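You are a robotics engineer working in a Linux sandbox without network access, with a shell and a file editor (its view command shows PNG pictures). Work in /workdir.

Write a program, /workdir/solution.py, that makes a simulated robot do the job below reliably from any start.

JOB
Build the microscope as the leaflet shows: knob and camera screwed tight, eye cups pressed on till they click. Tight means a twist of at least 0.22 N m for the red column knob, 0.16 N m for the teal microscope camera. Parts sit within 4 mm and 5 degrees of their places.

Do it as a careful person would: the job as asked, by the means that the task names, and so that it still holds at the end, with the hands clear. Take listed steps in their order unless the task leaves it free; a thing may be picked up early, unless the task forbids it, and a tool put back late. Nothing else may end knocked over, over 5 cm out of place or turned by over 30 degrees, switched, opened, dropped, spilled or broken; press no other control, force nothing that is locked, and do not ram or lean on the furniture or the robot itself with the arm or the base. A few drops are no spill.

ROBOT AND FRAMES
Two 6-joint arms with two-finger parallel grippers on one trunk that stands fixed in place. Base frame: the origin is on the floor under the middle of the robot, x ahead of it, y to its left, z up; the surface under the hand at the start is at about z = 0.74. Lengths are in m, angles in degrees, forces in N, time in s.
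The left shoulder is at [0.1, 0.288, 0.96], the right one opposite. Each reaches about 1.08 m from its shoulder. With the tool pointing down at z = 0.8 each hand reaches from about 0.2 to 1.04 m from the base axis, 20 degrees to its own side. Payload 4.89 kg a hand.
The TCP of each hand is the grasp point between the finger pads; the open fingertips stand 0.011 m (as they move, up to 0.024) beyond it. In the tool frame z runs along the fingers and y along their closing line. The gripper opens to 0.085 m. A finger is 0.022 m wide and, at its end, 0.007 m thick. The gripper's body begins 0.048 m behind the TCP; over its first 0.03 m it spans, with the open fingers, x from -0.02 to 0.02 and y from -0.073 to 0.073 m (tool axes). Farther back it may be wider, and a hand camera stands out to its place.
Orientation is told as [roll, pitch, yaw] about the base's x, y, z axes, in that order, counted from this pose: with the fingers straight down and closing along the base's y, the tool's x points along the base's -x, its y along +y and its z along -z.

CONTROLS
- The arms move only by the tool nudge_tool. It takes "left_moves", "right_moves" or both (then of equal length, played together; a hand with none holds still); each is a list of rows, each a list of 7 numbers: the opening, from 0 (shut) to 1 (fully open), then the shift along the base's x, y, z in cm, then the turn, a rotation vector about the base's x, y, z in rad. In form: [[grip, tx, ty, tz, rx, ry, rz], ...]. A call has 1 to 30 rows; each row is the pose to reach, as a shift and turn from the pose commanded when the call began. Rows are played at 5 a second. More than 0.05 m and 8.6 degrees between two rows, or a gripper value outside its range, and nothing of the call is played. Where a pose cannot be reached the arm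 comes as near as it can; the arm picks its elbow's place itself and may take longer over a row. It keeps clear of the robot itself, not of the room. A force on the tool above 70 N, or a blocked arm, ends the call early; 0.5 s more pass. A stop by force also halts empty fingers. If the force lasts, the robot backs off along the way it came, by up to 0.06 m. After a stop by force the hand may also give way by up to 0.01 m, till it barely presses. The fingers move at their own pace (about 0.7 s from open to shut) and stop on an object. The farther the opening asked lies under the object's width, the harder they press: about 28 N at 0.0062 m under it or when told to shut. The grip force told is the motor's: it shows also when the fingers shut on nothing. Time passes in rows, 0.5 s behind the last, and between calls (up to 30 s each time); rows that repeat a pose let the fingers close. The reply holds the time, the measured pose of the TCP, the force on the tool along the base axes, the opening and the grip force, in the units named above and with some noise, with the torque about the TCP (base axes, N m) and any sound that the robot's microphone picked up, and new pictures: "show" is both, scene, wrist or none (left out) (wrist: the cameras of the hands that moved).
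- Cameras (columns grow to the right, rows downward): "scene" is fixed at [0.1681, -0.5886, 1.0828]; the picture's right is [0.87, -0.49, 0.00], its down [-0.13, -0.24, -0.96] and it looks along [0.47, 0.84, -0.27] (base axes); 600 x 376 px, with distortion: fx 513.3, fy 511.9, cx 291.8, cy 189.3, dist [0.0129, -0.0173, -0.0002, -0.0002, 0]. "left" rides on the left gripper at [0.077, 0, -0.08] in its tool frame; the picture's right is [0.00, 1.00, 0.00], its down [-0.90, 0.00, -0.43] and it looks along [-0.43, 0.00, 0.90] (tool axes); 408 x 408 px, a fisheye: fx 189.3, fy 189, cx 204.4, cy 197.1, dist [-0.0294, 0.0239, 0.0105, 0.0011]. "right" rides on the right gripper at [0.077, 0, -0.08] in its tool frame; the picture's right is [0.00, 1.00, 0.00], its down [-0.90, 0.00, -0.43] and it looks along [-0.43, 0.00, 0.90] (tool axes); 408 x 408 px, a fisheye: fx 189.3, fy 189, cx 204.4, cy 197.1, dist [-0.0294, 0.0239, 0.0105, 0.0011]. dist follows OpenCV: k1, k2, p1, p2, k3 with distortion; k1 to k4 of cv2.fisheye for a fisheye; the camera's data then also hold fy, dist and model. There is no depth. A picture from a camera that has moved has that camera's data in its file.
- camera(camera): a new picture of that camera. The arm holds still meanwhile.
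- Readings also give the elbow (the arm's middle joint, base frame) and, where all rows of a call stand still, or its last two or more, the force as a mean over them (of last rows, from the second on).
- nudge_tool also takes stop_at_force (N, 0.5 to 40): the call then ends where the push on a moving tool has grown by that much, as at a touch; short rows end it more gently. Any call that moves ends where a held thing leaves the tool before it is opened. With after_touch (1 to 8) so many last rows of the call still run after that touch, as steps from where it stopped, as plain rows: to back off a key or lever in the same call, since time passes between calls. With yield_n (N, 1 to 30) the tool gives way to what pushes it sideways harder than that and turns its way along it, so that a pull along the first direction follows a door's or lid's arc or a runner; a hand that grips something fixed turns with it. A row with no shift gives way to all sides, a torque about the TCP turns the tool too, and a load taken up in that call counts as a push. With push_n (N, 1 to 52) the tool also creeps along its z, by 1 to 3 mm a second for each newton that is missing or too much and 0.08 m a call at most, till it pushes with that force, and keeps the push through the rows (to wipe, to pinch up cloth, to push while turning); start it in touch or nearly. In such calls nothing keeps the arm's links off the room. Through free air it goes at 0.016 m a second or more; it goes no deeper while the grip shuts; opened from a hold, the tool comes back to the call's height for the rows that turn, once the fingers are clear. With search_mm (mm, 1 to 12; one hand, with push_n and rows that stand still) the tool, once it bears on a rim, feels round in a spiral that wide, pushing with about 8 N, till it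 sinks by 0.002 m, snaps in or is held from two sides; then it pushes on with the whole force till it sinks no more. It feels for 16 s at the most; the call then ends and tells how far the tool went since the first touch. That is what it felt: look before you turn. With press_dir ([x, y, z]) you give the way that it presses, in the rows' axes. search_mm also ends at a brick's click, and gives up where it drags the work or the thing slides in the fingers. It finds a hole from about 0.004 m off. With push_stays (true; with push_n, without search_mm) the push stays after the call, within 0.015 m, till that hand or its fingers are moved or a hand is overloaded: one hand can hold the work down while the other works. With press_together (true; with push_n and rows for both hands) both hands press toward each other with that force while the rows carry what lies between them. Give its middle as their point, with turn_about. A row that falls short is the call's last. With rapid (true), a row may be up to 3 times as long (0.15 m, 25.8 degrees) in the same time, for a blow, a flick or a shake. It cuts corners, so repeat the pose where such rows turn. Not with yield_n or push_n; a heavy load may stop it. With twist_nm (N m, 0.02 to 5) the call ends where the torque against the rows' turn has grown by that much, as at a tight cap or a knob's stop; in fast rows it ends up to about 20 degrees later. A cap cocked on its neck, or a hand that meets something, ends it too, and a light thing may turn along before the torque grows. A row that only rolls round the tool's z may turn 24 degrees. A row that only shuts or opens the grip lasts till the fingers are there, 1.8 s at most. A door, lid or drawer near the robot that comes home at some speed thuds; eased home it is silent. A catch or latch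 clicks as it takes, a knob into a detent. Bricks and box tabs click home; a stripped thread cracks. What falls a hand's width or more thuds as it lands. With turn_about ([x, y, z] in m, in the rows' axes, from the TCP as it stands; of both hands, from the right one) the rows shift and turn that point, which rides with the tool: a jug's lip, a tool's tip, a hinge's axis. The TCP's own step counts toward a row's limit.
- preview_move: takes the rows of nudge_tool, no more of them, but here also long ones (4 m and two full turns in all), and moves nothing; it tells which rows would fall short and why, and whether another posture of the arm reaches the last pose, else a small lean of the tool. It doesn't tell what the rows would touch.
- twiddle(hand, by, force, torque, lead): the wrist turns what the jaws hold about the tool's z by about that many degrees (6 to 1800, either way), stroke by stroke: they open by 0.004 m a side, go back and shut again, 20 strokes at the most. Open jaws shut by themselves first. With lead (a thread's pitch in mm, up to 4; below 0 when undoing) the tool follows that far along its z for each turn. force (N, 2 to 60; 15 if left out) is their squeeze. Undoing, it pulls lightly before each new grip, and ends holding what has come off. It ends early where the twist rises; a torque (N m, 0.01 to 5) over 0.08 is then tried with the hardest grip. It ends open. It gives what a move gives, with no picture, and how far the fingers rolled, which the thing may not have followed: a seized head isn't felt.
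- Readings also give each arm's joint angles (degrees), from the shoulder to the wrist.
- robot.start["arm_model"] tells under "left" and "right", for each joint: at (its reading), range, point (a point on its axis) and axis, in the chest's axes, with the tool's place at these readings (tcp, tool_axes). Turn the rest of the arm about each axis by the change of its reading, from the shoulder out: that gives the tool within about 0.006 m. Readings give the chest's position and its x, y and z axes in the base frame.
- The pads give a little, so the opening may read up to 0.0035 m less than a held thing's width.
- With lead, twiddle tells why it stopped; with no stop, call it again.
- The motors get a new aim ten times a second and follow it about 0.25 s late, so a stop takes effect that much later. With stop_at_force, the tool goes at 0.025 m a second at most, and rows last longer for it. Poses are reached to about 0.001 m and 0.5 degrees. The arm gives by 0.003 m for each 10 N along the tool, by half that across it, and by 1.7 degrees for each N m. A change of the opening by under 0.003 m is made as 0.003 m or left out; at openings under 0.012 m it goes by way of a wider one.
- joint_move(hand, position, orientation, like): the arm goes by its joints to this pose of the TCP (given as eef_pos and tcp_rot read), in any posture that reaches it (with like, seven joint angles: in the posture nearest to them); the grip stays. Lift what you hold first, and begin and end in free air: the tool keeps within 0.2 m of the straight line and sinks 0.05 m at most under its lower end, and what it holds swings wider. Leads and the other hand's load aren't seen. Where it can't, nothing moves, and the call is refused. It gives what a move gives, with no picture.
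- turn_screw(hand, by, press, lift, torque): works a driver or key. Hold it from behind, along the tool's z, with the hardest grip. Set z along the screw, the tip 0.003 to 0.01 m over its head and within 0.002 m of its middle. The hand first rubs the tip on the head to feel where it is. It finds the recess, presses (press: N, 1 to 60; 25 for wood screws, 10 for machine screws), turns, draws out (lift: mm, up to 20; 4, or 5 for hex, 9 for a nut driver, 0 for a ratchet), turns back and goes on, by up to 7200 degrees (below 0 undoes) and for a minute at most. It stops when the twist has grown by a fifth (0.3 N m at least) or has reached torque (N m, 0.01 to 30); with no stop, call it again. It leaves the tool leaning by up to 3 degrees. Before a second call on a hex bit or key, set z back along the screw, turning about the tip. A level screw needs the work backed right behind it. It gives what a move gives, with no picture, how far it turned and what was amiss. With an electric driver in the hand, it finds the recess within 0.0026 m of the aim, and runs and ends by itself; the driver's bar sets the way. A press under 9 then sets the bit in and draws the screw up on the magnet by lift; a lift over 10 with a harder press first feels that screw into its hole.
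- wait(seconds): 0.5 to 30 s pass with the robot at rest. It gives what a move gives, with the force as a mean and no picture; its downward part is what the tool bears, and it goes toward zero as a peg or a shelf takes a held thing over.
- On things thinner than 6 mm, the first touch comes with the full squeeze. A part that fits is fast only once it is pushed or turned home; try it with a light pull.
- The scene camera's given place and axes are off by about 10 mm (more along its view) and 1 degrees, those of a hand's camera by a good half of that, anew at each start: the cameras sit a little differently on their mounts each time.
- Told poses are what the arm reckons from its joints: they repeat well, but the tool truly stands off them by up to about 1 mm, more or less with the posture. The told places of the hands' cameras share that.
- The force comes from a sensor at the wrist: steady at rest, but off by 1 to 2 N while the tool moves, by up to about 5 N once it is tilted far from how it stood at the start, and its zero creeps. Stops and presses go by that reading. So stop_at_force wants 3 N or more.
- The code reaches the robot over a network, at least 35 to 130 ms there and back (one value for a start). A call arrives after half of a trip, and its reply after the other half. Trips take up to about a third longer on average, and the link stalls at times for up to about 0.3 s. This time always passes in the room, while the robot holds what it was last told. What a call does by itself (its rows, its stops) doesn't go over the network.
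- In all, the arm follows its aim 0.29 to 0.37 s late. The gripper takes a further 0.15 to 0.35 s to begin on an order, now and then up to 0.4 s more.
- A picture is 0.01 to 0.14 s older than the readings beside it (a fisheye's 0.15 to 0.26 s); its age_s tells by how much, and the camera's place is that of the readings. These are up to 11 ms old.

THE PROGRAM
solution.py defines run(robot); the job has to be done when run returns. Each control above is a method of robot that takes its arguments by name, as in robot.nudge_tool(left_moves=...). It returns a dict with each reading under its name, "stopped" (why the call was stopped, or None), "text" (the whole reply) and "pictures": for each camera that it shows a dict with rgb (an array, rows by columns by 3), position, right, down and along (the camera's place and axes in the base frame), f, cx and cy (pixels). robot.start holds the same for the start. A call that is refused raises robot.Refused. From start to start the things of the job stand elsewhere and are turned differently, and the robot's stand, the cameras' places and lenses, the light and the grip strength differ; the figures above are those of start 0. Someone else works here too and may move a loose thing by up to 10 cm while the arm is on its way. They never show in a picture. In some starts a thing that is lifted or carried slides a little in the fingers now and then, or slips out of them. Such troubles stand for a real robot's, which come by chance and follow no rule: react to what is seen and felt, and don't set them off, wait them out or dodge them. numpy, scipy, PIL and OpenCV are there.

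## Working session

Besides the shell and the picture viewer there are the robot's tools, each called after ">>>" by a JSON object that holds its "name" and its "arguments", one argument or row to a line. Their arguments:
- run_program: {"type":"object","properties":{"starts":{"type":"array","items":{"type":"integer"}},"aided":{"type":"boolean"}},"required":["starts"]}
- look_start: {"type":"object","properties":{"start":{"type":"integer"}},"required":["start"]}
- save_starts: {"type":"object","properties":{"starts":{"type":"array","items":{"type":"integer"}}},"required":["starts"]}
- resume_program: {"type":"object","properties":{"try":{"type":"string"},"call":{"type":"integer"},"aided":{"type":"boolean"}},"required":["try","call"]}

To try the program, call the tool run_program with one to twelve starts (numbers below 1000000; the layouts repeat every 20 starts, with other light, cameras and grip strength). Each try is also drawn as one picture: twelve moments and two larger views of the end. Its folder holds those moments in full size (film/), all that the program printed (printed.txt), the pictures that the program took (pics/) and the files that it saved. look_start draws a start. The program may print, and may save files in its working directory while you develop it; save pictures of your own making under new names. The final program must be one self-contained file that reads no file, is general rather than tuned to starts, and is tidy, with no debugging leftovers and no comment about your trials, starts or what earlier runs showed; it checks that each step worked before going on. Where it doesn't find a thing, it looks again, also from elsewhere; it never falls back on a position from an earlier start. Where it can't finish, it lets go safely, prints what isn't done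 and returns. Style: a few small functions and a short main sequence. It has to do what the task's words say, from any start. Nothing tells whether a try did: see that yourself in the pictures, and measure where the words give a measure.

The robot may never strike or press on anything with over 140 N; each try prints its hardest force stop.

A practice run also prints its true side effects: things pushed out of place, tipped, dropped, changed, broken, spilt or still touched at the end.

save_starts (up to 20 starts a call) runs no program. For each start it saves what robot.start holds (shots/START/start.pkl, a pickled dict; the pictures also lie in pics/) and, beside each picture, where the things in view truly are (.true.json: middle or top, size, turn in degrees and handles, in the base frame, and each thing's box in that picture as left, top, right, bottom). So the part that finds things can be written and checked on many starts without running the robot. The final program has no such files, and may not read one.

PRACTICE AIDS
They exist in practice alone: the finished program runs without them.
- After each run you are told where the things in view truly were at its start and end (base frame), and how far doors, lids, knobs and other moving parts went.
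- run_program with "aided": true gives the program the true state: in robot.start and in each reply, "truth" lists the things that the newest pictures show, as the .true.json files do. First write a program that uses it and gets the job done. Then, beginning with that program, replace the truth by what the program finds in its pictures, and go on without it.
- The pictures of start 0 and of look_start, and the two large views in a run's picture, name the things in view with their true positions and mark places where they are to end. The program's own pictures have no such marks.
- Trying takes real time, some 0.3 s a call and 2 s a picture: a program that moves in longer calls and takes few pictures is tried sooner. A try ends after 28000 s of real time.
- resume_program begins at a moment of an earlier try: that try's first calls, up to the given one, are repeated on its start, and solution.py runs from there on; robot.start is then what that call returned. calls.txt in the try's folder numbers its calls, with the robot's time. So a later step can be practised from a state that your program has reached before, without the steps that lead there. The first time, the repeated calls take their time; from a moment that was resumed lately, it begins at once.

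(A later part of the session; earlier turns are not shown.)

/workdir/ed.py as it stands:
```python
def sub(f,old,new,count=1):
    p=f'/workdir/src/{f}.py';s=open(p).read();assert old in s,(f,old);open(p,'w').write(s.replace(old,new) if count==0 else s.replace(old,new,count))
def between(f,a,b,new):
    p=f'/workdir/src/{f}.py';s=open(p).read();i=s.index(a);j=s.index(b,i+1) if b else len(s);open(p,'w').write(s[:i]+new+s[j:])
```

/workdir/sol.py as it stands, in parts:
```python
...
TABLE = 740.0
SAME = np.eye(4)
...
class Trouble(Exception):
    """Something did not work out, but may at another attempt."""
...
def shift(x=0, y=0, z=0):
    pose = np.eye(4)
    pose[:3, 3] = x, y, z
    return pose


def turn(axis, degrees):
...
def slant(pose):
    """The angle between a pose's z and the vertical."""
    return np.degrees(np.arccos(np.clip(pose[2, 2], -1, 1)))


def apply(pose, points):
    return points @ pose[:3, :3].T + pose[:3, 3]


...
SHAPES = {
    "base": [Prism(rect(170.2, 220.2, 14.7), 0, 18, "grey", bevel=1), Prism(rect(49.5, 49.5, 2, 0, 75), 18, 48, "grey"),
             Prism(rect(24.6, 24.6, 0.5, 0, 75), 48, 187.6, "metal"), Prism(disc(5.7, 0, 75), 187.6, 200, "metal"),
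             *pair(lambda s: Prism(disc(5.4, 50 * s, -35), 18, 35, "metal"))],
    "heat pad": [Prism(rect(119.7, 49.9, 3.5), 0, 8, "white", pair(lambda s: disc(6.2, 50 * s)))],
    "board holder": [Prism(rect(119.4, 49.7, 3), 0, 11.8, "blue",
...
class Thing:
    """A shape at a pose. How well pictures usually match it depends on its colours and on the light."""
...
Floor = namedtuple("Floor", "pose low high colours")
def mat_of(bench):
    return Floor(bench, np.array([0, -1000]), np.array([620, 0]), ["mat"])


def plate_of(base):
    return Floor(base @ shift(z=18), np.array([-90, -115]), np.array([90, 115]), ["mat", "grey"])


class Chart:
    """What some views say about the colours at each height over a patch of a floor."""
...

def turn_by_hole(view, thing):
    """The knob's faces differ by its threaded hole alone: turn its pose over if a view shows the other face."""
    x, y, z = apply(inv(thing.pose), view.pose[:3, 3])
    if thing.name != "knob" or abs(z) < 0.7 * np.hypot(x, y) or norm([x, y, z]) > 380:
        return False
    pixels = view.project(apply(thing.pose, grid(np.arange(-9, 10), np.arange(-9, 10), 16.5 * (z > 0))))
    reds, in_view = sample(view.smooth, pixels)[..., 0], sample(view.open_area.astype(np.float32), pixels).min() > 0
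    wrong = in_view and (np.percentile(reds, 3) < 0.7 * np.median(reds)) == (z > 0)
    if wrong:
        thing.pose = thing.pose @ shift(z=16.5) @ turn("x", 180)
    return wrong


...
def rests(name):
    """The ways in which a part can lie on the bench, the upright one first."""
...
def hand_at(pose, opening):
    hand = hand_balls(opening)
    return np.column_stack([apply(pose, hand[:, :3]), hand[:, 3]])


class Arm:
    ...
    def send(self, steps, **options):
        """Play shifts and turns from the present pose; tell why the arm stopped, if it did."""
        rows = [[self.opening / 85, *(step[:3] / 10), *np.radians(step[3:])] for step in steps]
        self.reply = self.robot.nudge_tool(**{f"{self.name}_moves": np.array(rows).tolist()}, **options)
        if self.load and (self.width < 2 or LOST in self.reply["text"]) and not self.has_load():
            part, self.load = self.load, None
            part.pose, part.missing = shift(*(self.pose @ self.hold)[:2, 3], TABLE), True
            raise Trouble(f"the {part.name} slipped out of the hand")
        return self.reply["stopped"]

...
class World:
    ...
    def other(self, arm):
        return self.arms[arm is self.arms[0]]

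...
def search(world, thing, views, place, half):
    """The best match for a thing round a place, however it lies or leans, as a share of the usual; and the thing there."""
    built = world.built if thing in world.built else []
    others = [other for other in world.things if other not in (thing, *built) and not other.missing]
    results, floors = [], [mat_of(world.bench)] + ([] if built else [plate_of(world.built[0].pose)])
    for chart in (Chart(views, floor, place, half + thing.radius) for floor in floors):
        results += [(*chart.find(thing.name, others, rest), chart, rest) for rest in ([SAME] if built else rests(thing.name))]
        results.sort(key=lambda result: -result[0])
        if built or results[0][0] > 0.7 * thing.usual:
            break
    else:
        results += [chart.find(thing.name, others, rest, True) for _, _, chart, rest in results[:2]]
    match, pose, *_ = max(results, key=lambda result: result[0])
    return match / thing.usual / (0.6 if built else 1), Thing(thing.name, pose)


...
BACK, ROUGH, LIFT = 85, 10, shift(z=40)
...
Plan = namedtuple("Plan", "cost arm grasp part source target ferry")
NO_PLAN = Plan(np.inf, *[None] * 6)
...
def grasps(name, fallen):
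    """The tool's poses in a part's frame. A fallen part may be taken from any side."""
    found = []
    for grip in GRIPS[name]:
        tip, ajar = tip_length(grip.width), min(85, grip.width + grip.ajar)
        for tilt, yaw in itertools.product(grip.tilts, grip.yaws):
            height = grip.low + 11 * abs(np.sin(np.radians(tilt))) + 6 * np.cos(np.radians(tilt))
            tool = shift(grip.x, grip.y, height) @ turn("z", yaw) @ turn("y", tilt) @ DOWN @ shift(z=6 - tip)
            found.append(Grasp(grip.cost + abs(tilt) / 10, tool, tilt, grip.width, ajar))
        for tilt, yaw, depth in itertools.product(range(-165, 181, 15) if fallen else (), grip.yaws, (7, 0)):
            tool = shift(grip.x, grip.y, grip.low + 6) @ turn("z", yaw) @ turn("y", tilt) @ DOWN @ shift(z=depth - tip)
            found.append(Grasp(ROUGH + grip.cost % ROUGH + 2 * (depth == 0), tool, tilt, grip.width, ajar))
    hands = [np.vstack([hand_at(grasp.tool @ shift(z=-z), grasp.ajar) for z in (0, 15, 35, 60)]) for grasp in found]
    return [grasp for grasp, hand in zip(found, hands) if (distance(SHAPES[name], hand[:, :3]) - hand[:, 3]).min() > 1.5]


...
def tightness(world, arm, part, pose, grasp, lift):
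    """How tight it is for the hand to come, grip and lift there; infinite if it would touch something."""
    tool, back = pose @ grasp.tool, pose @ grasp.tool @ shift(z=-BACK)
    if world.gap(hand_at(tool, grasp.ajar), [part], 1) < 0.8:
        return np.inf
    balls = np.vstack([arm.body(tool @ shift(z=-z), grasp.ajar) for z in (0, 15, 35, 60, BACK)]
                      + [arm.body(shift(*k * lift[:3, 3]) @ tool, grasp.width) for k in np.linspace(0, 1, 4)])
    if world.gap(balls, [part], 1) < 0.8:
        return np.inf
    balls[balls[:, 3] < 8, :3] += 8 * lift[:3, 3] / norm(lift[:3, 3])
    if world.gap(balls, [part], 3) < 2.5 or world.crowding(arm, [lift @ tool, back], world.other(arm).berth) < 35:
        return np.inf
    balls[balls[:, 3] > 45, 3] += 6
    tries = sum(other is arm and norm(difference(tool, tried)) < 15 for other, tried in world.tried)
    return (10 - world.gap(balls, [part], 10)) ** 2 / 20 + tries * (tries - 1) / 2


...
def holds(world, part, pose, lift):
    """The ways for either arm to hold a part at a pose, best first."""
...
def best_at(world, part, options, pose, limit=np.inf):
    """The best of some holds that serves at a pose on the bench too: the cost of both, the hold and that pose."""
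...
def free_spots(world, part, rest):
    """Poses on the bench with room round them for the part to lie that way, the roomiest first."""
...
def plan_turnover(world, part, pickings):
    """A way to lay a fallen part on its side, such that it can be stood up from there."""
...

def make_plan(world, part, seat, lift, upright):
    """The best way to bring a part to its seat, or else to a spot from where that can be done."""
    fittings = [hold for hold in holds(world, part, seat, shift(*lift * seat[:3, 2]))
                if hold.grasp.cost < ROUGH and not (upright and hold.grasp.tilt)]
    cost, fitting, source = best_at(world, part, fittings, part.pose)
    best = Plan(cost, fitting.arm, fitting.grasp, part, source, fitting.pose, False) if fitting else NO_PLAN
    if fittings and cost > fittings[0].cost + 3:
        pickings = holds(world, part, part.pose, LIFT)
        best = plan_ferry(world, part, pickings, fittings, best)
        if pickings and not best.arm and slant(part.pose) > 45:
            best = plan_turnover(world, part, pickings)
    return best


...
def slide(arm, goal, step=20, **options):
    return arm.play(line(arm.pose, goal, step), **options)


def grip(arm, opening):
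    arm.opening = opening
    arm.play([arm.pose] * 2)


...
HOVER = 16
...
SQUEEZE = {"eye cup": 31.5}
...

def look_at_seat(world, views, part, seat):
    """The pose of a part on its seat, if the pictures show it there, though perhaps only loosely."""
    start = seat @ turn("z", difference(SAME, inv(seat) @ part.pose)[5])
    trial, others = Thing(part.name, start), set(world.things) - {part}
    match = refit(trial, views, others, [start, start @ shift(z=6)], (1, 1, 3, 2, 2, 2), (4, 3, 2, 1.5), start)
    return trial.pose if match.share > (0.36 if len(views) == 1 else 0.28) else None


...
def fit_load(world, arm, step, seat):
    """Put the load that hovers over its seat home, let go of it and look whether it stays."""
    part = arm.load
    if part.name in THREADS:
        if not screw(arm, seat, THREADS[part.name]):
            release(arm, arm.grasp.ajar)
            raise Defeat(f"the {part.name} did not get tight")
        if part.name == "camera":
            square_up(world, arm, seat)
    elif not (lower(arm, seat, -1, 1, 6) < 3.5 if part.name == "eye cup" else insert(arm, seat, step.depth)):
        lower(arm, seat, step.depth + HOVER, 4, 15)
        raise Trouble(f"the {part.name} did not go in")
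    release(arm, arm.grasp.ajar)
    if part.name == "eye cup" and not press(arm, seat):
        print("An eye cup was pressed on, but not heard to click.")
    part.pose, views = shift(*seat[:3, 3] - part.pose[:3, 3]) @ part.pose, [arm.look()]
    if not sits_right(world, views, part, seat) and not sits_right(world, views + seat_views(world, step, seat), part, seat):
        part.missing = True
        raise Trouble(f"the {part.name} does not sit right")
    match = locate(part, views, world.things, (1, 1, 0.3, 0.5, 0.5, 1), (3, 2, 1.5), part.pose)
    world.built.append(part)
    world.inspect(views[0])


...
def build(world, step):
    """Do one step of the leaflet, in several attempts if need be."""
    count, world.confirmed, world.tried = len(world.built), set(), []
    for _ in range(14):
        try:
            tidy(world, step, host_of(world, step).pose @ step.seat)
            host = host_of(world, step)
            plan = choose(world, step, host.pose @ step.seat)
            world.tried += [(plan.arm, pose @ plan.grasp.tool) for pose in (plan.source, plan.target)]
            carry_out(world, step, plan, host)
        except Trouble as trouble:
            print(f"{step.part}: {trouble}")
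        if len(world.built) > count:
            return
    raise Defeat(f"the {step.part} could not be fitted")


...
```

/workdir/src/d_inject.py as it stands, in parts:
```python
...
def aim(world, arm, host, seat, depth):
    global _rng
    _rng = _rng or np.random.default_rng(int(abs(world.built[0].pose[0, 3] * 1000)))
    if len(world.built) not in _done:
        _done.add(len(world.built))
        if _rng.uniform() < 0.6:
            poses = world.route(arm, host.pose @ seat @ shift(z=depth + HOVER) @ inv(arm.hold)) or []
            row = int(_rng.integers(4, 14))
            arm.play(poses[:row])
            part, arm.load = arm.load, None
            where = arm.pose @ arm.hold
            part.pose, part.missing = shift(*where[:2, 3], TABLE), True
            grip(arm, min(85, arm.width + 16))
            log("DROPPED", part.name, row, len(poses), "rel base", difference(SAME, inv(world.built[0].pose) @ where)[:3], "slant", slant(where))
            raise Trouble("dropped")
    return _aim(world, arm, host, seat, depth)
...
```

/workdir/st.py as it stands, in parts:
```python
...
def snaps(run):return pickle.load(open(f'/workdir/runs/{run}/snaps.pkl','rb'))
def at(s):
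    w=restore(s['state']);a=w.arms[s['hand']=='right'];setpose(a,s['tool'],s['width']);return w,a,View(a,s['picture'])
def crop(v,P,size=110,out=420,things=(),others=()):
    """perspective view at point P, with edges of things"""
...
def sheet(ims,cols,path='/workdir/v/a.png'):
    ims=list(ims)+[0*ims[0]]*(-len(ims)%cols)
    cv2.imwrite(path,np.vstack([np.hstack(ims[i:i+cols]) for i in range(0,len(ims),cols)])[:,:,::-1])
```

```bash
cd /workdir; export OMP_NUM_THREADS=1; python - <<'E'
from ed import *
sub('m3_arm','''            part.pose, part.missing = shift(*(self.pose @ self.hold)[:2, 3], TABLE), True
''','''            part.pose, part.missing = self.pose @ self.hold, True
            part.pose[2, 3] = TABLE
''')
sub('d_inject','''            part.pose, part.missing = shift(*where[:2, 3], TABLE), True
''','''            part.pose, part.missing = where.copy(), True
            part.pose[2, 3] = TABLE
''')
sub('m2c_find','''def plate_of(base):
    return Floor(base @ shift(z=18), np.array([-90, -115]), np.array([90, 115]), ["mat", "grey"])
''','''def tops_of(thing):
    """The level faces of a thing that are big enough to bear a part."""
    tops = [prism for prism in thing.shape if prism.at is SAME and min(prism.outline[2:4]) > 24.8 and slant(thing.pose) < 3]
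    return [Floor(thing.pose @ shift(*top.outline[:2], top.top), -np.add(top.outline[2:4], 5), np.add(top.outline[2:4], 5),
                  ["mat", top.colour]) for top in tops]
''')
sub('m4_world','''    results, floors = [], [mat_of(world.bench)] + ([] if built else [plate_of(world.built[0].pose)])
    for chart in (Chart(views, floor, place, half + thing.radius) for floor in floors):
''','''    near = [other for other in others if norm((other.pose[:3, 3] - place)[:2]) < half + other.radius]
    results, tops = [], sorted(itertools.chain(*map(tops_of, near)), key=lambda floor: floor.pose[2, 3])
    for chart in (Chart(views, floor, place, half + thing.radius) for floor in [mat_of(world.bench), *tops]):
''')
sub('m5_plan','tries * (tries - 1) / 2','2 * tries * (tries - 1)')
sub('m5_plan','''    hands = [np.vstack([hand_at(grasp.tool @ shift(z=-z), grasp.ajar) for z in (0, 15, 35, 60)]) for grasp in found]
''','''    hands = [np.vstack([hand_at(grasp.tool @ shift(z=-z), grasp.ajar) for z in (0, 15, 35, 60)]
                       + [hand_at(grasp.tool, grasp.width + 7)]) for grasp in found]
''')
sub('m6_task','''            world.tried += [(plan.arm, pose @ plan.grasp.tool) for pose in (plan.source, plan.target)]
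''','''            world.tried += [(plan.arm, pose @ plan.grasp.tool @ turn("z", angle))
                            for pose in (plan.source, plan.target) for angle in (0, 180)]
''')
sub('m6_task','''def look_at_seat(''','''def take_off(arm, cup, seat):
    """Take an eye cup off again to turn it over: its ends look alike, but only one of them snaps on."""
    over = shift(z=cup.shape[0].top) @ turn("x", 180)
    grip(arm, arm.grasp.ajar)
    slide(arm, arm.pose @ shift(z=BACK), stop_at_force=6)
    grip(arm, SQUEEZE[cup.name])
    arm.load, arm.hold, arm.source = cup, arm.hold @ over, arm.source @ over
    slide(arm, shift(*2 * HOVER * seat[:3, 2]) @ arm.pose, 4)


def look_at_seat(''')
sub('m6_task','''        print("An eye cup was pressed on, but not heard to click.")
''','''        take_off(arm, part, seat)
        raise Trouble("the eye cup did not click")
''')
E
cat mk.py; cat src/m2b_fit.py src/m2_view.py
```

```text
"""python mk.py [last|final] [rundir:call ...] [main=file]"""
import sys,base64,re,os
M=sorted(f[:-3] for f in os.listdir('/workdir/src') if re.match(r'm\d.*\.py$',f))
M.sort(key=lambda m:m.split('_')[0])
src=''.join(open(f'/workdir/src/{m}.py').read() for m in M)
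a=[x for x in sys.argv[1:] if '=' not in x];kw=dict(x.split('=') for x in sys.argv[1:] if '=' in x)
clean=''.join(l for l in src.splitlines(True) if not l.rstrip().endswith('#D'))
open('/workdir/sol.py','w').write(clean)
if a and a[0]=='final':
    open('/workdir/solution.py','w').write(clean);sys.exit()
last=int(a[0]) if a else 17
res=[]
for x in a[1:]:
    run,call=x.split(':')
    t=[float(l.split()[1]) for l in open(f'/workdir/runs/{run}/log.txt') if l.split()[:1]==[call] and 'CHECKPOINT' in l][0]
    res.append((t,int(call),base64.b64encode(open(f'/workdir/runs/{run}/state_{call}.pkl','rb').read())))
open('/workdir/solution.py','w').write(src+open('/workdir/src/dev.py').read()+f'LAST={last}\nRESUME={res!r}\n'+open(f"/workdir/src/{kw.get('main','d_main')}.py").read())


# ---------------------------------------------------------------- fitting shapes to edges

class Thing:
    """A shape at a pose. How well pictures usually match it depends on its colours and on the light."""

    def __init__(self, name, pose, shape=None):
        self.name, self.pose, self.shape, self.missing, self.usual = name, pose, shape or SHAPES[name], False, 0.4
        self.points = rim_points(self.shape, 8)
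        self.radius = norm(self.points, axis=1).max()


def rim_points(shape, step):
    return np.vstack([apply(p.at, at_height(rim(p.outline, step)[0], z))
                      for p in shape for z in (p.bottom, (p.bottom + p.top) / 2, p.top)])


def edges(shape, eye, step):
    """Points and directions of a shape's rims, and of its contours as seen from the eye."""
    points, tangents = [], []
    for prism in shape:
        local, found = apply(inv(prism.at), eye), []
        for outline, bevel in [(prism.outline, prism.bevel)] + [(hole, 0) for hole in prism.holes]:
            ring, normals = rim(outline, step)
            for z in {prism.bottom + bevel, prism.top - bevel}:
                found.append((at_height(ring - bevel * normals, z), at_height(normals @ [[0, 1], [-1, 0]], 0)))
        x, y, a, b, r = prism.outline
        heights = spread(prism.bottom, prism.top, step)
        for corner, side in itertools.product(np.array([[1, 1], [1, -1], [-1, 1], [-1, -1]]), (1, -1)):
            centre = corner * [a - r, b - r] + [x, y]
            sight = local[:2] - centre
            angle = np.arctan2(sight[1], sight[0]) + side * np.arccos(min(1, r / norm(sight)))
            normal = np.array([np.cos(angle), np.sin(angle)])
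            if (normal * corner > 0).all() and norm(sight) > r:
                found.append((np.c_[np.tile(centre + r * normal, (len(heights), 1)), heights],
                              np.tile([0, 0, 1.0], (len(heights), 1))))
        points += [apply(prism.at, p) for p, _ in found]
        tangents += [t @ prism.at[:3, :3].T for _, t in found]
    return np.vstack(points), np.vstack(tangents)


def crossing(outline, eye, rays, grow):
    """Where rays enter and leave an outline."""
    x, y, a, b, r = outline
    angles = np.arange(24) * np.pi / 12
    normals = np.c_[np.cos(angles), np.sin(angles)]
    speed = rays[:, :2] @ normals.T + 1e-12
    at = (np.abs(normals) @ [a - r, b - r] + r + grow + normals @ ([x, y] - eye[:2])) / speed
    return np.where(speed < 0, at, -np.inf).max(1), np.where(speed > 0, at, np.inf).min(1)


def hidden(thing, eye, points, grow):
    """Which points lie behind a thing that is grown by so much."""
    covered = np.zeros(len(points), bool)
    sights, centre = points - eye, thing.pose[:3, 3] - eye
    near = np.flatnonzero(norm(np.cross(sights, centre), axis=1) < (thing.radius + 5) * norm(sights, axis=1))
    for prism in thing.shape if len(near) else ():
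        back, more = inv(thing.pose @ prism.at), grow - prism.bevel
        origin, rays = apply(back, eye), sights[near] @ back[:3, :3].T + 1e-12
        ends = (np.array([[prism.bottom - more], [prism.top + more]]) - origin[2]) / rays[:, 2]
        enter, leave = crossing(prism.outline, origin, rays, more)
        enter, leave = np.maximum(enter, ends.min(0)).clip(0), np.minimum(leave, ends.max(0)).clip(None, 1)
        hit = (enter < leave) & (prism.top - prism.bottom + 2 * more > 0)
        for hole in prism.holes:
            first, last = crossing(hole, origin, rays, -more)
            hit &= (first > enter) | (last < leave)
        covered[near] |= hit
    return covered


def seek(image, pixels, normals, reach):
    """The offset and the strength of the edge next to each pixel, along its normal."""
    steps = np.arange(-reach - 1, reach + 1.1, 0.5)
    lines = pixels[:, None] + normals[:, None] * steps[:, None]
    profile = sum(sample(image, lines + k * (normals @ [[0, 1], [-1, 0]])[:, None], cv2.INTER_CUBIC) for k in (-1, 0, 1))
    slope = norm(profile[:, 2:] - profile[:, :-2], axis=2) / 3
    before, middle, after, steps = slope[:, :-2], slope[:, 1:-1], slope[:, 2:], steps[2:-2]
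    merit = middle * (middle >= before) * (middle > after) * np.exp(-(steps / reach) ** 2)
    best = np.arange(len(pixels)), merit.argmax(1)
    bend = np.minimum(before - 2 * middle + after, -1e-6)[best]
    found = merit[best] > 0
    return found * (steps[best[1]] + 0.25 * (before - after)[best] / bend), found * middle[best]


Marks = namedtuple("Marks", "view thing points pixels normals weights")

# The share of the expected edge points that pictures bear out, and their number.
Match = namedtuple("Match", "share count")


def measure(view, thing, others, reach):
    """Pair the visible edges of a thing with edges in a picture."""
    eye = view.pose[:3, 3]
    grain = norm(eye - thing.pose[:3, 3]) / view.lens["f"]
    points, tangents = edges(thing.shape, apply(inv(thing.pose), eye), max(1.5, 2.5 * grain))
    places = apply(thing.pose, points)
    seen = sample(view.open_area.astype(np.uint8), view.project(places)[None], cv2.INTER_NEAREST)[0] > 0
    for other in others:
        seen[seen] = ~hidden(other, eye, places[seen], -0.4 if other is thing else 1.0)
    if seen.sum() < 8:
        return None
    pixels = view.project(places[seen])
    normals = (view.project(apply(thing.pose, points + 0.1 * tangents)[seen]) - pixels) @ [[0, 1], [-1, 0]]
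    normals /= norm(normals, axis=1, keepdims=True) + 1e-9
    offsets, strengths = seek(view.smooth, pixels, normals, reach)
    return Marks(view, thing, points[seen], pixels + normals * offsets[:, None], normals, ((strengths - 3) / 12).clip(0, 1))


def misfit(marks):
    return ((marks.view.project(apply(marks.thing.pose, marks.points)) - marks.pixels) * marks.normals).sum(1)


def fit(pairs, others, assign, spreads, reaches):
    """Adjust the numbers that assign() takes till the things match their views."""
    values, spreads = np.zeros(len(spreads)), np.array(spreads, float)
    for reach in reaches:
        assign(values)
        marks = list(filter(None, (measure(view, thing, others, reach) for view, thing in pairs)))
        if not marks:
            return Match(0.0, 0.0)
        weights, slopes = np.concatenate([m.weights for m in marks]), []
        for nudge in np.vstack([np.diag(spreads) * 1e-3, 0 * spreads]):
            assign(values + nudge)
            slopes.append(np.concatenate([misfit(m) for m in marks]))
        errors, step = slopes.pop(), np.zeros(len(values))
        slopes = (np.array(slopes) - errors) * 1e3
        for _ in range(8):
            trusted = slopes * weights / (1 + ((errors + step @ slopes) / (reach / 4)) ** 2) ** 2
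            step = -np.linalg.solve(trusted @ slopes.T + np.eye(len(values)), trusted @ errors + values / spreads)
        values += step * spreads
    assign(values)
    borne = weights * (np.abs(errors + step @ slopes) < 0.8)
    return Match(borne.sum() / (len(borne) + 10), borne.sum())


FLAT = (10, 10, 0, 0, 0, 10)


def locate(thing, views, others, spreads=FLAT, reaches=(5, 3, 2, 1.5), about=None, riders=()):
    """Fit a thing's pose. The spreads tell how far it may shift and turn in the axes of about, or in level ones."""
    about = shift(*thing.pose[:3, 3]) if about is None else about
    free, relative = np.flatnonzero(spreads), {each: inv(about) @ each.pose for each in (thing, *riders)}

    def assign(values):
        moved = about @ motion(values @ np.eye(6)[free])
        for each, pose in relative.items():
            each.pose = moved @ pose

    return fit(list(itertools.product(views, relative)), {thing, *others}, assign, np.array(spreads)[free], reaches)


def refit(thing, views, others, starts, *options):
    """Fit a thing from several starts, and keep the pose that most edges bear out."""
    results = []
    for thing.pose in starts:
        results.append((locate(thing, views, others, *options), thing.pose))
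    match, thing.pose = max(results, key=lambda result: result[0].count)
    return match


def in_sight(view, thing, others):
    """The share of a thing that a view should show."""
    places = apply(thing.pose, thing.points)
    seen = sample(view.open_area.astype(np.uint8), view.project(places)[None], cv2.INTER_NEAREST)[0] > 0
    for other in set(others) - {thing}:
        seen[seen] = ~hidden(other, view.pose[:3, 3], places[seen], 2)
    return seen.mean()


def adjust(arm, views, things, others):
    """Fit how the camera sits on the hand, together with the places of things that stand on the bench."""
    mount, poses = arm.mount, [thing.pose for thing in things]

    def assign(values):
        arm.mount = mount + values[:6]
        for thing, pose, (x, y, yaw) in zip(things, poses, values[6:].reshape(-1, 3)):
            thing.pose = pose @ shift(x, y) @ turn("z", yaw)

    pairs = [(view, thing) for view in views for thing in others
             if view.arm is arm and norm(view.pose[:3, 3] - thing.pose[:3, 3]) < 520]
    return fit(pairs, others, assign, [2, 2, 3, 0.2, 0.2, 0.2] + [5] * 3 * len(things), (2.5, 1.5, 1.5))


# ---------------------------------------------------------------- pictures

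CAMERA = shift(77, 0, -80) @ turn("y", -25.45) @ turn("z", 90)


class View:
    """A picture of a hand's fisheye camera; its place follows the arm's calibration."""

    def __init__(self, arm, picture):
        self.arm, self.tool, self.width, self.lens, self.rgb = arm, arm.pose, arm.width, picture, picture["rgb"]
        self.smooth = cv2.GaussianBlur(self.rgb.astype(np.float32), (0, 0), 0.6) + 1

    @property
    def pose(self):
        return self.tool @ CAMERA @ motion(self.arm.mount)

    def bend(self, angle):
        return angle * np.polyval([*self.lens["dist"][::-1], 1], angle * angle)

    def project(self, points):
        local = apply(inv(self.pose), points)
        radius = np.hypot(local[..., 0], local[..., 1]) + 1e-9
        flat = local[..., :2] * (self.bend(np.arctan2(radius, local[..., 2])) / radius)[..., None]
        return flat * [self.lens["f"], self.lens["fy"]] + [self.lens["cx"], self.lens["cy"]]

    def rays(self, pixels):
        """Directions of pixels, in the camera's axes."""
        flat = (pixels - [self.lens["cx"], self.lens["cy"]]) / [self.lens["f"], self.lens["fy"]]
        radius, angles = norm(flat, axis=-1, keepdims=True) + 1e-9, np.linspace(0, 1.6, 2000)
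        angle = np.interp(radius, self.bend(angles), angles)
        return np.concatenate([flat / radius * np.sin(angle), np.cos(angle)], -1)

    def open_area(self):
        """The pixels that show neither the lens's rim nor the hand itself."""
        rays = self.rays(np.indices(self.rgb.shape[1::-1]).T).astype(np.float32)
        hand = hand_balls(self.width)
        centres = apply(inv(self.pose) @ self.tool, hand[:, :3])
        area = (rays[..., 2] > 0.46) & (rays[..., 1] < 0.75)
        for centre, radius in zip(centres, hand[:, 3] + 1.5):
            if norm(centre) > radius + 35:
                area &= rays @ centre.astype(np.float32) < np.sqrt(centre @ centre - radius ** 2)
        return area


def sample(image, pixels, how=cv2.INTER_LINEAR):
    return cv2.remap(image, pixels.astype(np.float32), None, how)


def calibrate(arm, views):
    """Find how the camera sits on the hand, from the features that its pictures share."""
    sift, features, matches = cv2.SIFT_create(1500, contrastThreshold=0.02, enable_precise_upscale=True), [], []
    for view in views:
        grey = cv2.cvtColor(view.rgb, cv2.COLOR_RGB2GRAY)
        points, codes = sift.detectAndCompute(grey, cv2.erode(view.open_area.astype(np.uint8), np.ones((9, 9))))
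        features.append((view, view.rays(np.array([point.pt for point in points])), codes))
    for (one, rays1, codes1), (two, rays2, codes2) in itertools.combinations(features, 2):
        best = [a for a, b in cv2.BFMatcher().knnMatch(codes1, codes2, k=2) if a.distance < 0.7 * b.distance]
        matches.append((one, rays1[[m.queryIdx for m in best]], two, rays2[[m.trainIdx for m in best]]))

    def errors(mount):
        arm.mount, gaps = mount, [mount / [8, 8, 12, 0.6, 0.6, 0.6] / 3]
        for one, rays1, two, rays2 in matches:
            a, b, line = rays1 @ one.pose[:3, :3].T, rays2 @ two.pose[:3, :3].T, two.pose[:3, 3] - one.pose[:3, 3]
            scale = np.hypot(norm(np.cross(a, line), axis=1), norm(np.cross(b, line), axis=1))
            gaps.append(one.lens["f"] * (np.cross(a, b) @ line) / scale)
        return np.concatenate(gaps)

    for scale in (3, 1, 0.4):
        arm.mount = least_squares(errors, arm.mount, loss="cauchy", f_scale=scale).x
    return errors(arm.mount)
```

```bash
cd /workdir; export OMP_NUM_THREADS=1; python - <<'E'
from ed import *
sub('m2c_find','''    tops = [prism for prism in thing.shape if prism.at is SAME and min(prism.outline[2:4]) > 24.8 and slant(thing.pose) < 3]
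''','''    tops = [prism for prism in thing.shape if min(prism.outline[2:4]) > 24.8 and prism.top > 5 and slant(thing.pose) < 3]
''')
E
python mk.py 15 022_start309:465; python - <<'E'
from sol import *
for n in SHAPES: print(n,[(f.pose[:3,3],f.high,f.colours) for f in tops_of(Thing(n,SAME))])
E
```

```text
base [(array([ 0.,  0., 18.]), array([ 90.1, 115.1]), ['mat', 'grey'])]
heat pad [(array([0., 0., 8.]), array([64.85, 29.95]), ['mat', 'white'])]
board holder [(array([ 0. ,  0. , 11.8]), array([64.7 , 29.85]), ['mat', 'blue'])]
jaw []
long spacer []
short spacer []
ring light [(array([  0. , -47. ,  11.3]), array([41., 41.]), ['mat', 'black'])]
focus arm [(array([ 0.,  0., 18.]), array([32.9, 87. ]), ['mat', 'white'])]
knob []
zoom body [(array([ 0. ,  0. , 74.3]), array([31., 33.]), ['mat', 'white'])]
head [(array([ 0. ,  7.2, 28.5]), array([32.85, 36.95]), ['mat', 'white'])]
eyepiece []
eye cup []
adapter []
camera []
socket []
leaflet []
power supply [(array([  0.,   0., 138.]), array([58., 95.]), ['mat', 'slate'])]
```

>>> {"name": "resume_program", "arguments": {
  "try": "022_start309",
  "call": 465
}}

```text
start 309: the program ran to its end; ended at 1180 s after 35 calls; force stops 0; side effects: ms zoom was dropped, not set down; ms holder was dropped, not set down; ms arm was dropped, not set down; ms eyepiece0 was dropped, not set down; picture: runs/024_start309/film.png
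truly, at the start (base frame, m): microscope base middle [0.575, 0.242, 0.84], turned -90.0 degrees; white heat pad middle [0.499, 0.022, 0.744], turned -82.0 degrees; blue board holder middle [0.498, 0.448, 0.746], turned 2.0 degrees; beige jaw middle [0.4, 0.588, 0.752], turned -106.0 degrees; beige jaw middle [0.448, 0.514, 0.752], turned -91.0 degrees; long spacer middle [0.396, 0.1, 0.76], turned 127.0 degrees; ring light middle [0.705, 0.56, 0.754], turned -5.0 degrees; focus arm middle [0.677, 0.411, 0.765], turned -97.0 degrees; short spacer middle [0.655, 0.045, 0.751], turned 86.0 degrees; zoom body middle [0.739, 0.167, 0.782], turned 85.0 degrees; binocular head middle [0.724, -0.047, 0.77], turned -167.0 degrees; eyepiece middle [0.573, -0.174, 0.764], turned 178.0 degrees; eyepiece middle [0.458, -0.141, 0.764], turned -23.0 degrees; camera adapter middle [0.405, 0.028, 0.761], turned -72.0 degrees; red column knob middle [0.389, -0.066, 0.748], turned 33.0 degrees; rubber eye cup middle [0.57, 0.093, 0.747], turned -76.0 degrees
truly, at the end (base frame, m): 
eye cup: the eye cup did not click
Traceback (most recent call last):
  File "solution.py", line 1689, in dev_run
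    body(_R, world)
    ~~~~^^^^^^^^^^^
  File "solution.py", line 1703, in body
    build(world, step)
    ~~~~~^^^^^^^^^^^^^
  File "solution.py", line 1590, in build
    plan = choose(world, step, host.pose @ step.seat)
  File "solution.py", line 1548, in choose
    raise Defeat(f"the {step.part} is out of reach")
<run_path>.Defeat: the eye cup is out of reach

calls 500 cpu 99 MB 130
```

```bash
cd /workdir; cut -c1-220 runs/024_start309/log.txt | head -40; python - <<'E'
from st import *
print([ (r[:3,2].round(2), r[:3,3]) for r in rests('eye cup')], [ r[:3,2].round(2) for r in rests('knob')])
E
```

```text
 465 1104.4 CHECKPOINT ==== eye cup
 465 1104.4 plan 2.04 right eye cup [0.00 0.00 27.36 0.00 0.00 0.00] 33.80  0.00 30.93
 468 1116.7 rival 81.69 81.68 [0.00 0.00 0.00 0.00 0.00 -45.00]
 468 1116.7 before grasp 0.63 [-0.63 0.16 0.00 0.00 0.00 0.00]
 471 1123.5 gripped None 31.60 [2.50] [-1.40 0.40 0.80 -0.08 -0.17 0.00] [-0.13 0.20 -0.14 -0.35 0.21 0.01]
 474 1129.2 hold 0.30 43.28 [-0.31 -0.43] loose 0.32 45.20 [0.10 -0.50 -0.38 -0.00 -0.33 -0.00] 31.60 
 474 1129.2 stack 0.53 [-0.42 0.52 0.25 -0.18 -0.00 -0.31]
 474 1129.2 host 0.39 [-0.54 0.75 0.25 -0.18 -0.00 -0.31]
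 477 1135.4 lower -1 at [0.34 -0.46 -1.07 -0.12 0.02 -0.02] [-1.10 0.30 0.30 -0.01 -0.06 0.06] 
 482 1145.9 press 20 [2.55 0.30 -3.57] [-1.40 -0.70 1.00 -0.02 -0.13 0.04]
 484 1150.0 press 28 [1.34 0.18 -4.42] [-9.90 -0.40 12.40 0.00 0.00 0.02]
 486 1154.2 press 35 [0.75 -1.38 -4.82] [-10.20 -0.40 17.80 -0.04 -0.09 -0.01]
 488 1156.4 STOPPED stopped in row 3 (right hand): the held thing left the tool; the commanded pose is now the measured one 27.10
 489 1157.9 NO SNAP
 493 1167.8 TROUBLE the eye cup did not click
 493 1167.8 CHECKPOINT ==== eye cup
 495 1171.9 hold 0.51 91.08 [0.66 0.54] loose 0.59 107.61 [0.15 0.57 1.28 -0.00 -0.68 -0.01] 34.00 
 497 1176.3 lowered [-0.23 -0.00 0.90 -0.14 -0.00 0.20] [-0.90 0.50 0.90 -0.10 -0.19 0.04]
 500 1179.7 set down 0.64 False [-0.15 0.25 0.00 0.00 0.00 0.00]
 500 1179.7 Traceback (most recent call last):
  File "solution.py", line 1689, in dev_run
    body(_R, world)
    ~~~~^^^^^^^^^^^
  File "solution.py", line 1703, in body
    build(world, step)
    ~~~~~^^^^^^^^^^^^^
  File "solution.py", line 1590, in build
    plan = choose(world, step, host.pose @ step.seat)
  File "solution.py", line 1548, in choose
    raise Defeat(f"the {step.part} is out of reach")
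<run_path>.Defeat: the eye cup is out of reach

[(array([0., 0., 1.]), array([0., 0., 0.])), (array([0., 1., 0.]), array([ 0.  , -7.26, 16.87]))] [array([0., 0., 1.]), array([0.75, 0.66, 0.  ])]
```

```bash
cd /workdir; export OMP_NUM_THREADS=1; cat > t_cup.py <<'E'
from st import *
import time
s=snaps('024_start309')[-1]; w,a,v=at(s)
cup=[t for t in w.things if t.name=='eye cup' and t not in w.built][0]
print(cup.pose)
t=time.time(); P=holds(w,cup,cup.pose,LIFT); print(len(P),time.time()-t)
for h in P: print(round(h.cost,1),h.arm.name,h.grasp.tilt,round(180-slant(h.pose@h.grasp.tool)))
side=rests('eye cup')[1]
sp=free_spots(w,cup,side); print(len(sp))
for spot in sp[:10]:
    c,p,t=best_at(w,cup,P,spot); print(spot[:3,3],c, len(holds(w,cup,spot,LIFT)))
E
python t_cup.py
```

```text
[[  0.71   0.71   0.   527.01]
 [  0.71  -0.71  -0.   117.55]
 [  0.     0.    -1.   754.8 ]
 [  0.     0.     0.     1.  ]]
4 2.1796069145202637
14.0 right 180 0
14.1 right 165 15
14.3 right -165 15
18.5 left 165 15
1340
[534.    99.26 756.87] inf 35
[504.    99.26 756.87] inf 48
[534.    84.74 756.87] inf 33
[504.    84.74 756.87] inf 41
[564.    99.26 756.87] inf 36
[534.    69.26 756.87] inf 36
[528.86  67.13 756.87] inf 62
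[539.13  67.14 756.87] inf 55
[509.13  67.14 756.87] inf 47
[504.    69.26 756.87] inf 48
```

```bash
cd /workdir; export OMP_NUM_THREADS=1; python - <<'E'
from ed import *
sub('m5_plan','''def make_plan(''','''def plan_more_room(world, part, pickings):
    """A way to move a fallen part, as it lies, to where it can be taken in more ways."""
    lying, most, best = shift(*-part.pose[:3, 3]) @ part.pose, len(pickings), NO_PLAN
    for spot in free_spots(world, part, shift(z=-apply(lying, part.points)[:, 2].min()) @ lying)[:200:10]:
        cost, picking, target = best_at(world, part, pickings, spot)
        if picking and (ways := len(holds(world, part, spot, LIFT))) > most:
            most, best = ways, Plan(cost + 200, picking.arm, picking.grasp, part, picking.pose, target, True)
    return best


def make_plan(''')
sub('m5_plan','''        if pickings and not best.arm and slant(part.pose) > 45:
            best = plan_turnover(world, part, pickings)
''','''        for planner in plan_turnover, plan_more_room:
            if pickings and not best.arm and slant(part.pose) > 45:
                best = planner(world, part, pickings)
''')
E
python mk.py 15 022_start309:465; cat >> t_cup.py <<'E'
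t=time.time(); p=plan_more_room(w,cup,P); print(p.cost,p.target,time.time()-t)
cup.pose=p.target; P=holds(w,cup,cup.pose,LIFT); print(len(P))
t=time.time(); p=plan_turnover(w,cup,P); print(p.cost,p.target,time.time()-t)
E
python t_cup.py | tail -12
```

```text
[564.    99.26 756.87] inf 36
[534.    69.26 756.87] inf 36
[528.86  67.13 756.87] inf 62
[539.13  67.14 756.87] inf 55
[509.13  67.14 756.87] inf 47
[504.    69.26 756.87] inf 48
214.00431369479196 [[ -0.87  -0.5    0.   714.  ]
 [ -0.5    0.87  -0.     2.  ]
 [ -0.    -0.    -1.   754.8 ]
 [  0.     0.     0.     1.  ]] 22.656713485717773
6
inf None 2.110466480255127
```

>>> {"name": "resume_program", "arguments": {
  "try": "022_start309",
  "call": 465
}}

```text
start 309: the program ran to its end; ended at 1231 s after 49 calls; force stops 0; side effects: ms zoom was dropped, not set down; ms holder was dropped, not set down; ms arm was dropped, not set down; ms eyepiece0 was dropped, not set down; picture: runs/025_start309/film.png
truly, at the start (base frame, m): microscope base middle [0.575, 0.242, 0.84], turned -90.0 degrees; white heat pad middle [0.499, 0.022, 0.744], turned -82.0 degrees; blue board holder middle [0.498, 0.448, 0.746], turned 2.0 degrees; beige jaw middle [0.4, 0.588, 0.752], turned -106.0 degrees; beige jaw middle [0.448, 0.514, 0.752], turned -91.0 degrees; long spacer middle [0.396, 0.1, 0.76], turned 127.0 degrees; ring light middle [0.705, 0.56, 0.754], turned -5.0 degrees; focus arm middle [0.677, 0.411, 0.765], turned -97.0 degrees; short spacer middle [0.655, 0.045, 0.751], turned 86.0 degrees; zoom body middle [0.739, 0.167, 0.782], turned 85.0 degrees; binocular head middle [0.724, -0.047, 0.77], turned -167.0 degrees; eyepiece middle [0.573, -0.174, 0.764], turned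 178.0 degrees; eyepiece middle [0.458, -0.141, 0.764], turned -23.0 degrees; camera adapter middle [0.405, 0.028, 0.761], turned -72.0 degrees; red column knob middle [0.389, -0.066, 0.748], turned 33.0 degrees; rubber eye cup middle [0.57, 0.093, 0.747], turned -76.0 degrees
truly, at the end (base frame, m): 
eye cup: the eye cup did not click
Traceback (most recent call last):
  File "solution.py", line 1700, in dev_run
    body(_R, world)
    ~~~~^^^^^^^^^^^
  File "solution.py", line 1714, in body
    build(world, step)
    ~~~~~^^^^^^^^^^^^^
  File "solution.py", line 1601, in build
    plan = choose(world, step, host.pose @ step.seat)
  File "solution.py", line 1559, in choose
    raise Defeat(f"the {step.part} is out of reach")
<run_path>.Defeat: the eye cup is out of reach

calls 514 cpu 218 MB 130
```

```bash
cd /workdir; export OMP_NUM_THREADS=1; python - <<'E'
from ed import *
sub('m5_plan','''    hands = [np.vstack([hand_at(grasp.tool @ shift(z=-z), grasp.ajar) for z in (0, 15, 35, 60)]
''','''    if fallen and len(SHAPES[name]) == 1:
        found += [grasp._replace(cost=ROUGH + 1, tool=turnover(name) @ grasp.tool) for grasp in found if grasp.cost < ROUGH]
    hands = [np.vstack([hand_at(grasp.tool @ shift(z=-z), grasp.ajar) for z in (0, 15, 35, 60)]
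''')
sub('m2c_find','''def turn_by_hole(''','''def turnover(name):
    """The move that turns a part of one prism upside down where it stands."""
    return shift(z=SHAPES[name][0].top) @ turn("x", 180)


def turn_by_hole(''')
sub('m2c_find','''thing.pose @ shift(z=16.5) @ turn("x", 180)''','''thing.pose @ turnover(thing.name)''')
sub('m6_task','''    over = shift(z=cup.shape[0].top) @ turn("x", 180)
''','')
sub('m6_task','''cup, arm.hold @ over, arm.source @ over''','''cup, arm.hold @ turnover(cup.name), arm.source @ turnover(cup.name)''')
E
python mk.py 15 022_start309:465; cat > t_cup.py <<'E'
from st import *
import time
s=snaps('024_start309')[-1]; w,a,v=at(s)
cup=[t for t in w.things if t.name=='eye cup' and t not in w.built][0]
t=time.time(); P=holds(w,cup,cup.pose,LIFT); print(len(P),time.time()-t)
for h in P: print(round(h.cost,1),h.arm.name,h.grasp.tilt,round(180-slant(h.pose@h.grasp.tool)))
t=time.time(); p=plan_turnover(w,cup,P); print(p.cost,p.target,p.grasp,time.time()-t)
E
python t_cup.py
```

```text
23 3.9051451683044434
11.6 left 30 30
11.6 left -20 20
11.6 left -30 30
12.0 left 40 40
12.1 left -40 40
12.6 left 50 50
12.7 left 20 20
13.0 right 0 0
13.1 right -10 10
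13.3 right -20 20
13.3 right 10 10
13.4 right 20 20
13.6 right -30 30
13.6 right 30 30
13.7 left -50 50
14.0 right 180 0
14.0 right -40 40
14.1 right 40 40
14.1 right 165 15
14.3 right -165 15
14.6 right 50 50
15.7 right -50 50
18.5 left 165 15
114.3443329411791 [[ -0.    -0.71   0.71 528.86]
 [  0.    -0.71  -0.71  67.13]
 [  1.     0.     0.   756.87]
 [  0.     0.     0.     1.  ]] Grasp(cost=11, tool=array([[ -0.64,   0.  ,  -0.77,  13.3 ],
       [ -0.  ,  -1.  ,   0.  ,  -0.  ],
       [ -0.77,   0.  ,   0.64, -12.64],
       [  0.  ,   0.  ,   0.  ,   1.  ]]), tilt=50, width=33.8, ajar=45.8) 9.260252237319946
```

>>> {"name": "resume_program", "arguments": {
  "try": "022_start309",
  "call": 465
}}

```text
start 309: the program ran to its end; ended at 1284 s after 67 calls; force stops 0; side effects: ms zoom was dropped, not set down; ms holder was dropped, not set down; ms arm was dropped, not set down; ms eyepiece0 was dropped, not set down; picture: runs/026_start309/film.png
truly, at the start (base frame, m): microscope base middle [0.575, 0.242, 0.84], turned -90.0 degrees; white heat pad middle [0.499, 0.022, 0.744], turned -82.0 degrees; blue board holder middle [0.498, 0.448, 0.746], turned 2.0 degrees; beige jaw middle [0.4, 0.588, 0.752], turned -106.0 degrees; beige jaw middle [0.448, 0.514, 0.752], turned -91.0 degrees; long spacer middle [0.396, 0.1, 0.76], turned 127.0 degrees; ring light middle [0.705, 0.56, 0.754], turned -5.0 degrees; focus arm middle [0.677, 0.411, 0.765], turned -97.0 degrees; short spacer middle [0.655, 0.045, 0.751], turned 86.0 degrees; zoom body middle [0.739, 0.167, 0.782], turned 85.0 degrees; binocular head middle [0.724, -0.047, 0.77], turned -167.0 degrees; eyepiece middle [0.573, -0.174, 0.764], turned 178.0 degrees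; eyepiece middle [0.458, -0.141, 0.764], turned -23.0 degrees; camera adapter middle [0.405, 0.028, 0.761], turned -72.0 degrees; red column knob middle [0.389, -0.066, 0.748], turned 33.0 degrees; rubber eye cup middle [0.57, 0.093, 0.747], turned -76.0 degrees
truly, at the end (base frame, m): microscope base middle [0.575, 0.242, 0.84], turned -90.0 degrees; white heat pad middle [0.54, 0.243, 0.762], turned -90.0 degrees; blue board holder middle [0.54, 0.243, 0.772], turned -90.0 degrees; beige jaw middle [0.54, 0.271, 0.778], turned -91.0 degrees; beige jaw middle [0.54, 0.215, 0.778], turned -91.0 degrees; long spacer middle [0.65, 0.242, 0.808], turned -90.0 degrees; ring light middle [0.587, 0.243, 0.841], turned -90.0 degrees; focus arm middle [0.59, 0.242, 0.88], turned -90.0 degrees; short spacer middle [0.65, 0.242, 0.917], turned 0.0 degrees; zoom body middle [0.54, 0.243, 0.882], turned -90.0 degrees; binocular head middle [0.533, 0.243, 0.944], turned -91.0 degrees; eyepiece middle [0.503, 0.275, 0.97], turned -115.0 degrees; eyepiece middle [0.502, 0.213, 0.97], turned 5.0 degrees; camera adapter middle [0.405, 0.028, 0.761], turned -72.0 degrees; red column knob middle [0.65, 0.242, 0.936], turned 28.0 degrees; rubber eye cup middle [0.489, 0.213, 0.992], turned -80.0 degrees
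eye cup: the eye cup did not click
calls 532 cpu 55 MB 130
```

```bash
cd /workdir; cut -c1-200 runs/026_start309/log.txt | tail -42
```

```text
 465 1104.4 CHECKPOINT ==== eye cup
 465 1104.4 plan 2.04 right eye cup [0.00 0.00 27.36 0.00 0.00 0.00] 33.80  0.00 30.93
 468 1116.5 rival 82.79 82.90 [0.00 0.00 0.00 0.00 0.00 -45.00]
 468 1116.5 before grasp 0.63 [-0.43 0.34 0.00 0.00 0.00 0.00]
 471 1123.1 gripped None 31.60 [1.60] [-1.50 0.10 1.00 -0.06 -0.15 0.02] [-0.13 -0.01 -1.04 0.21 0.21 -0.09]
 474 1128.7 hold 0.33 47.21 [-0.06 -0.56] loose 0.38 54.33 [0.66 -0.88 0.02 0.00 -2.15 -0.00] 31.60 
 474 1128.7 stack 0.53 [-0.32 0.22 0.19 -0.16 -0.00 -0.26]
 474 1128.7 host 0.37 [-0.42 0.41 0.19 -0.16 -0.00 -0.26]
 477 1134.8 lower -1 at [0.15 -0.52 -0.66 -0.18 0.17 -0.10] [0.40 -0.50 -1.00 -0.01 -0.05 0.05] 
 482 1145.2 press 20 [1.82 -0.54 -2.96] [-2.90 -1.00 3.40 -0.10 -0.04 -0.02]
 484 1149.3 press 28 [1.56 0.68 -4.35] [-11.00 0.20 13.00 -0.02 0.12 0.01]
 486 1152.7 press 35 [1.11 0.47 -4.44] [-12.80 1.00 17.70 -0.01 0.14 0.04]
 488 1155.4 NO SNAP
 492 1165.8 TROUBLE the eye cup did not click
 492 1165.8 CHECKPOINT ==== eye cup
 494 1169.9 hold 0.07 13.38 [0.13 -0.38] loose 0.19 34.89 [-0.40 -0.02 4.52 0.00 1.86 -0.00] 34.30 SLID
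 496 1174.9 lowered [-0.33 -0.41 -8.50 -0.04 -0.39 0.28] [-0.90 0.30 0.10 -0.10 -0.15 0.02]
 499 1178.2 set down 0.34 False [-0.92 -0.81 0.00 0.00 -0.00 -0.00]
 499 1178.2 plan 114.36 left eye cup [13.30 -0.00 -12.64 163.14 0.00 76.07] 33.80 FERRY 180.00 90.00
 502 1219.1 before grasp 0.29 [1.16 0.49 0.00 0.00 0.00 0.00]
 505 1225.3 gripped None 32.90 [1.40] [5.20 -0.30 -2.40 0.21 0.78 0.31] [0.33 0.42 0.04 -0.11 0.06 0.46]
 508 1231.2 hold 0.45 89.46 [0.77 -0.04] loose 0.58 112.97 [-0.84 -0.12 0.06 0.00 2.60 -0.00] 32.90 
 510 1236.2 lowered [-0.11 0.10 -5.57 -0.07 -0.07 -0.04] [-0.90 1.40 1.80 -0.13 -0.06 -0.03]
 513 1239.5 set down 0.83 False [1.07 -1.45 0.00 -0.00 0.00 -0.52]
 513 1239.5 CHECKPOINT ==== eye cup
 513 1239.5 plan 5.13 left eye cup [-11.16 0.00 28.96 0.00 -40.00 0.00] 33.80  90.00 30.93
 515 1248.7 before grasp 0.60 [-0.01 -0.09 0.00 0.00 -0.00 1.26]
 518 1254.9 gripped None 31.90 [2.20] [5.00 -1.10 -2.00 0.31 0.68 0.34] [-0.33 -0.03 -0.37 0.05 0.23 0.39]
 522 1265.9 hold 0.50 72.67 [0.72 -0.20] loose 0.55 78.50 [0.23 -0.15 0.64 0.00 0.98 0.00] 32.90 
 522 1265.9 stack 0.56 [0.50 0.25 -0.30 -0.19 -0.00 -0.33]
 522 1265.9 host 0.60 [0.39 0.29 -0.30 -0.19 -0.00 -0.33]
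 525 1271.8 lower -1 at [-0.89 0.37 0.55 -0.35 -0.11 0.08] [-4.10 -1.80 6.30 -0.13 0.48 0.14] 
 530 1281.7 SOUND heard: snap
 530 1281.7 press 20 [-0.70 -0.52 -3.19] [-2.00 -2.00 5.40 -0.12 0.32 0.12]
 532 1283.6 on seat 1 0.61 [0.04 0.44 -1.30 0.14 0.87 -0.00]
 532 1283.6 released 0.60 [-0.39 0.34 -0.07 -0.03 -0.10 0.00]
 532 1283.6 CHECKPOINT end
```

```bash
cd /workdir; export OMP_NUM_THREADS=1; python - <<'E'
from st import *
ims=[]
for s in snaps('026_start309'):
    if s['n'] in (494,499,502,508):
        w,a,v=at(s)
        c=[t for t in w.things if t.name=='eye cup' and t not in w.built][0]
        print(s['n'],s['tag'],c.pose[:3,3])
        ims.append(crop(v,apply(c.pose,np.array([0,0,7.])),110,400,[c]))
sheet(ims,4)
E
```

```text
494 carry [527.16 117.52 789.89]
499 down [526.45 116.68 754.8 ]
502 pre [527.61 117.17 754.8 ]
508 carry [527.84  67.49 796.39]
```

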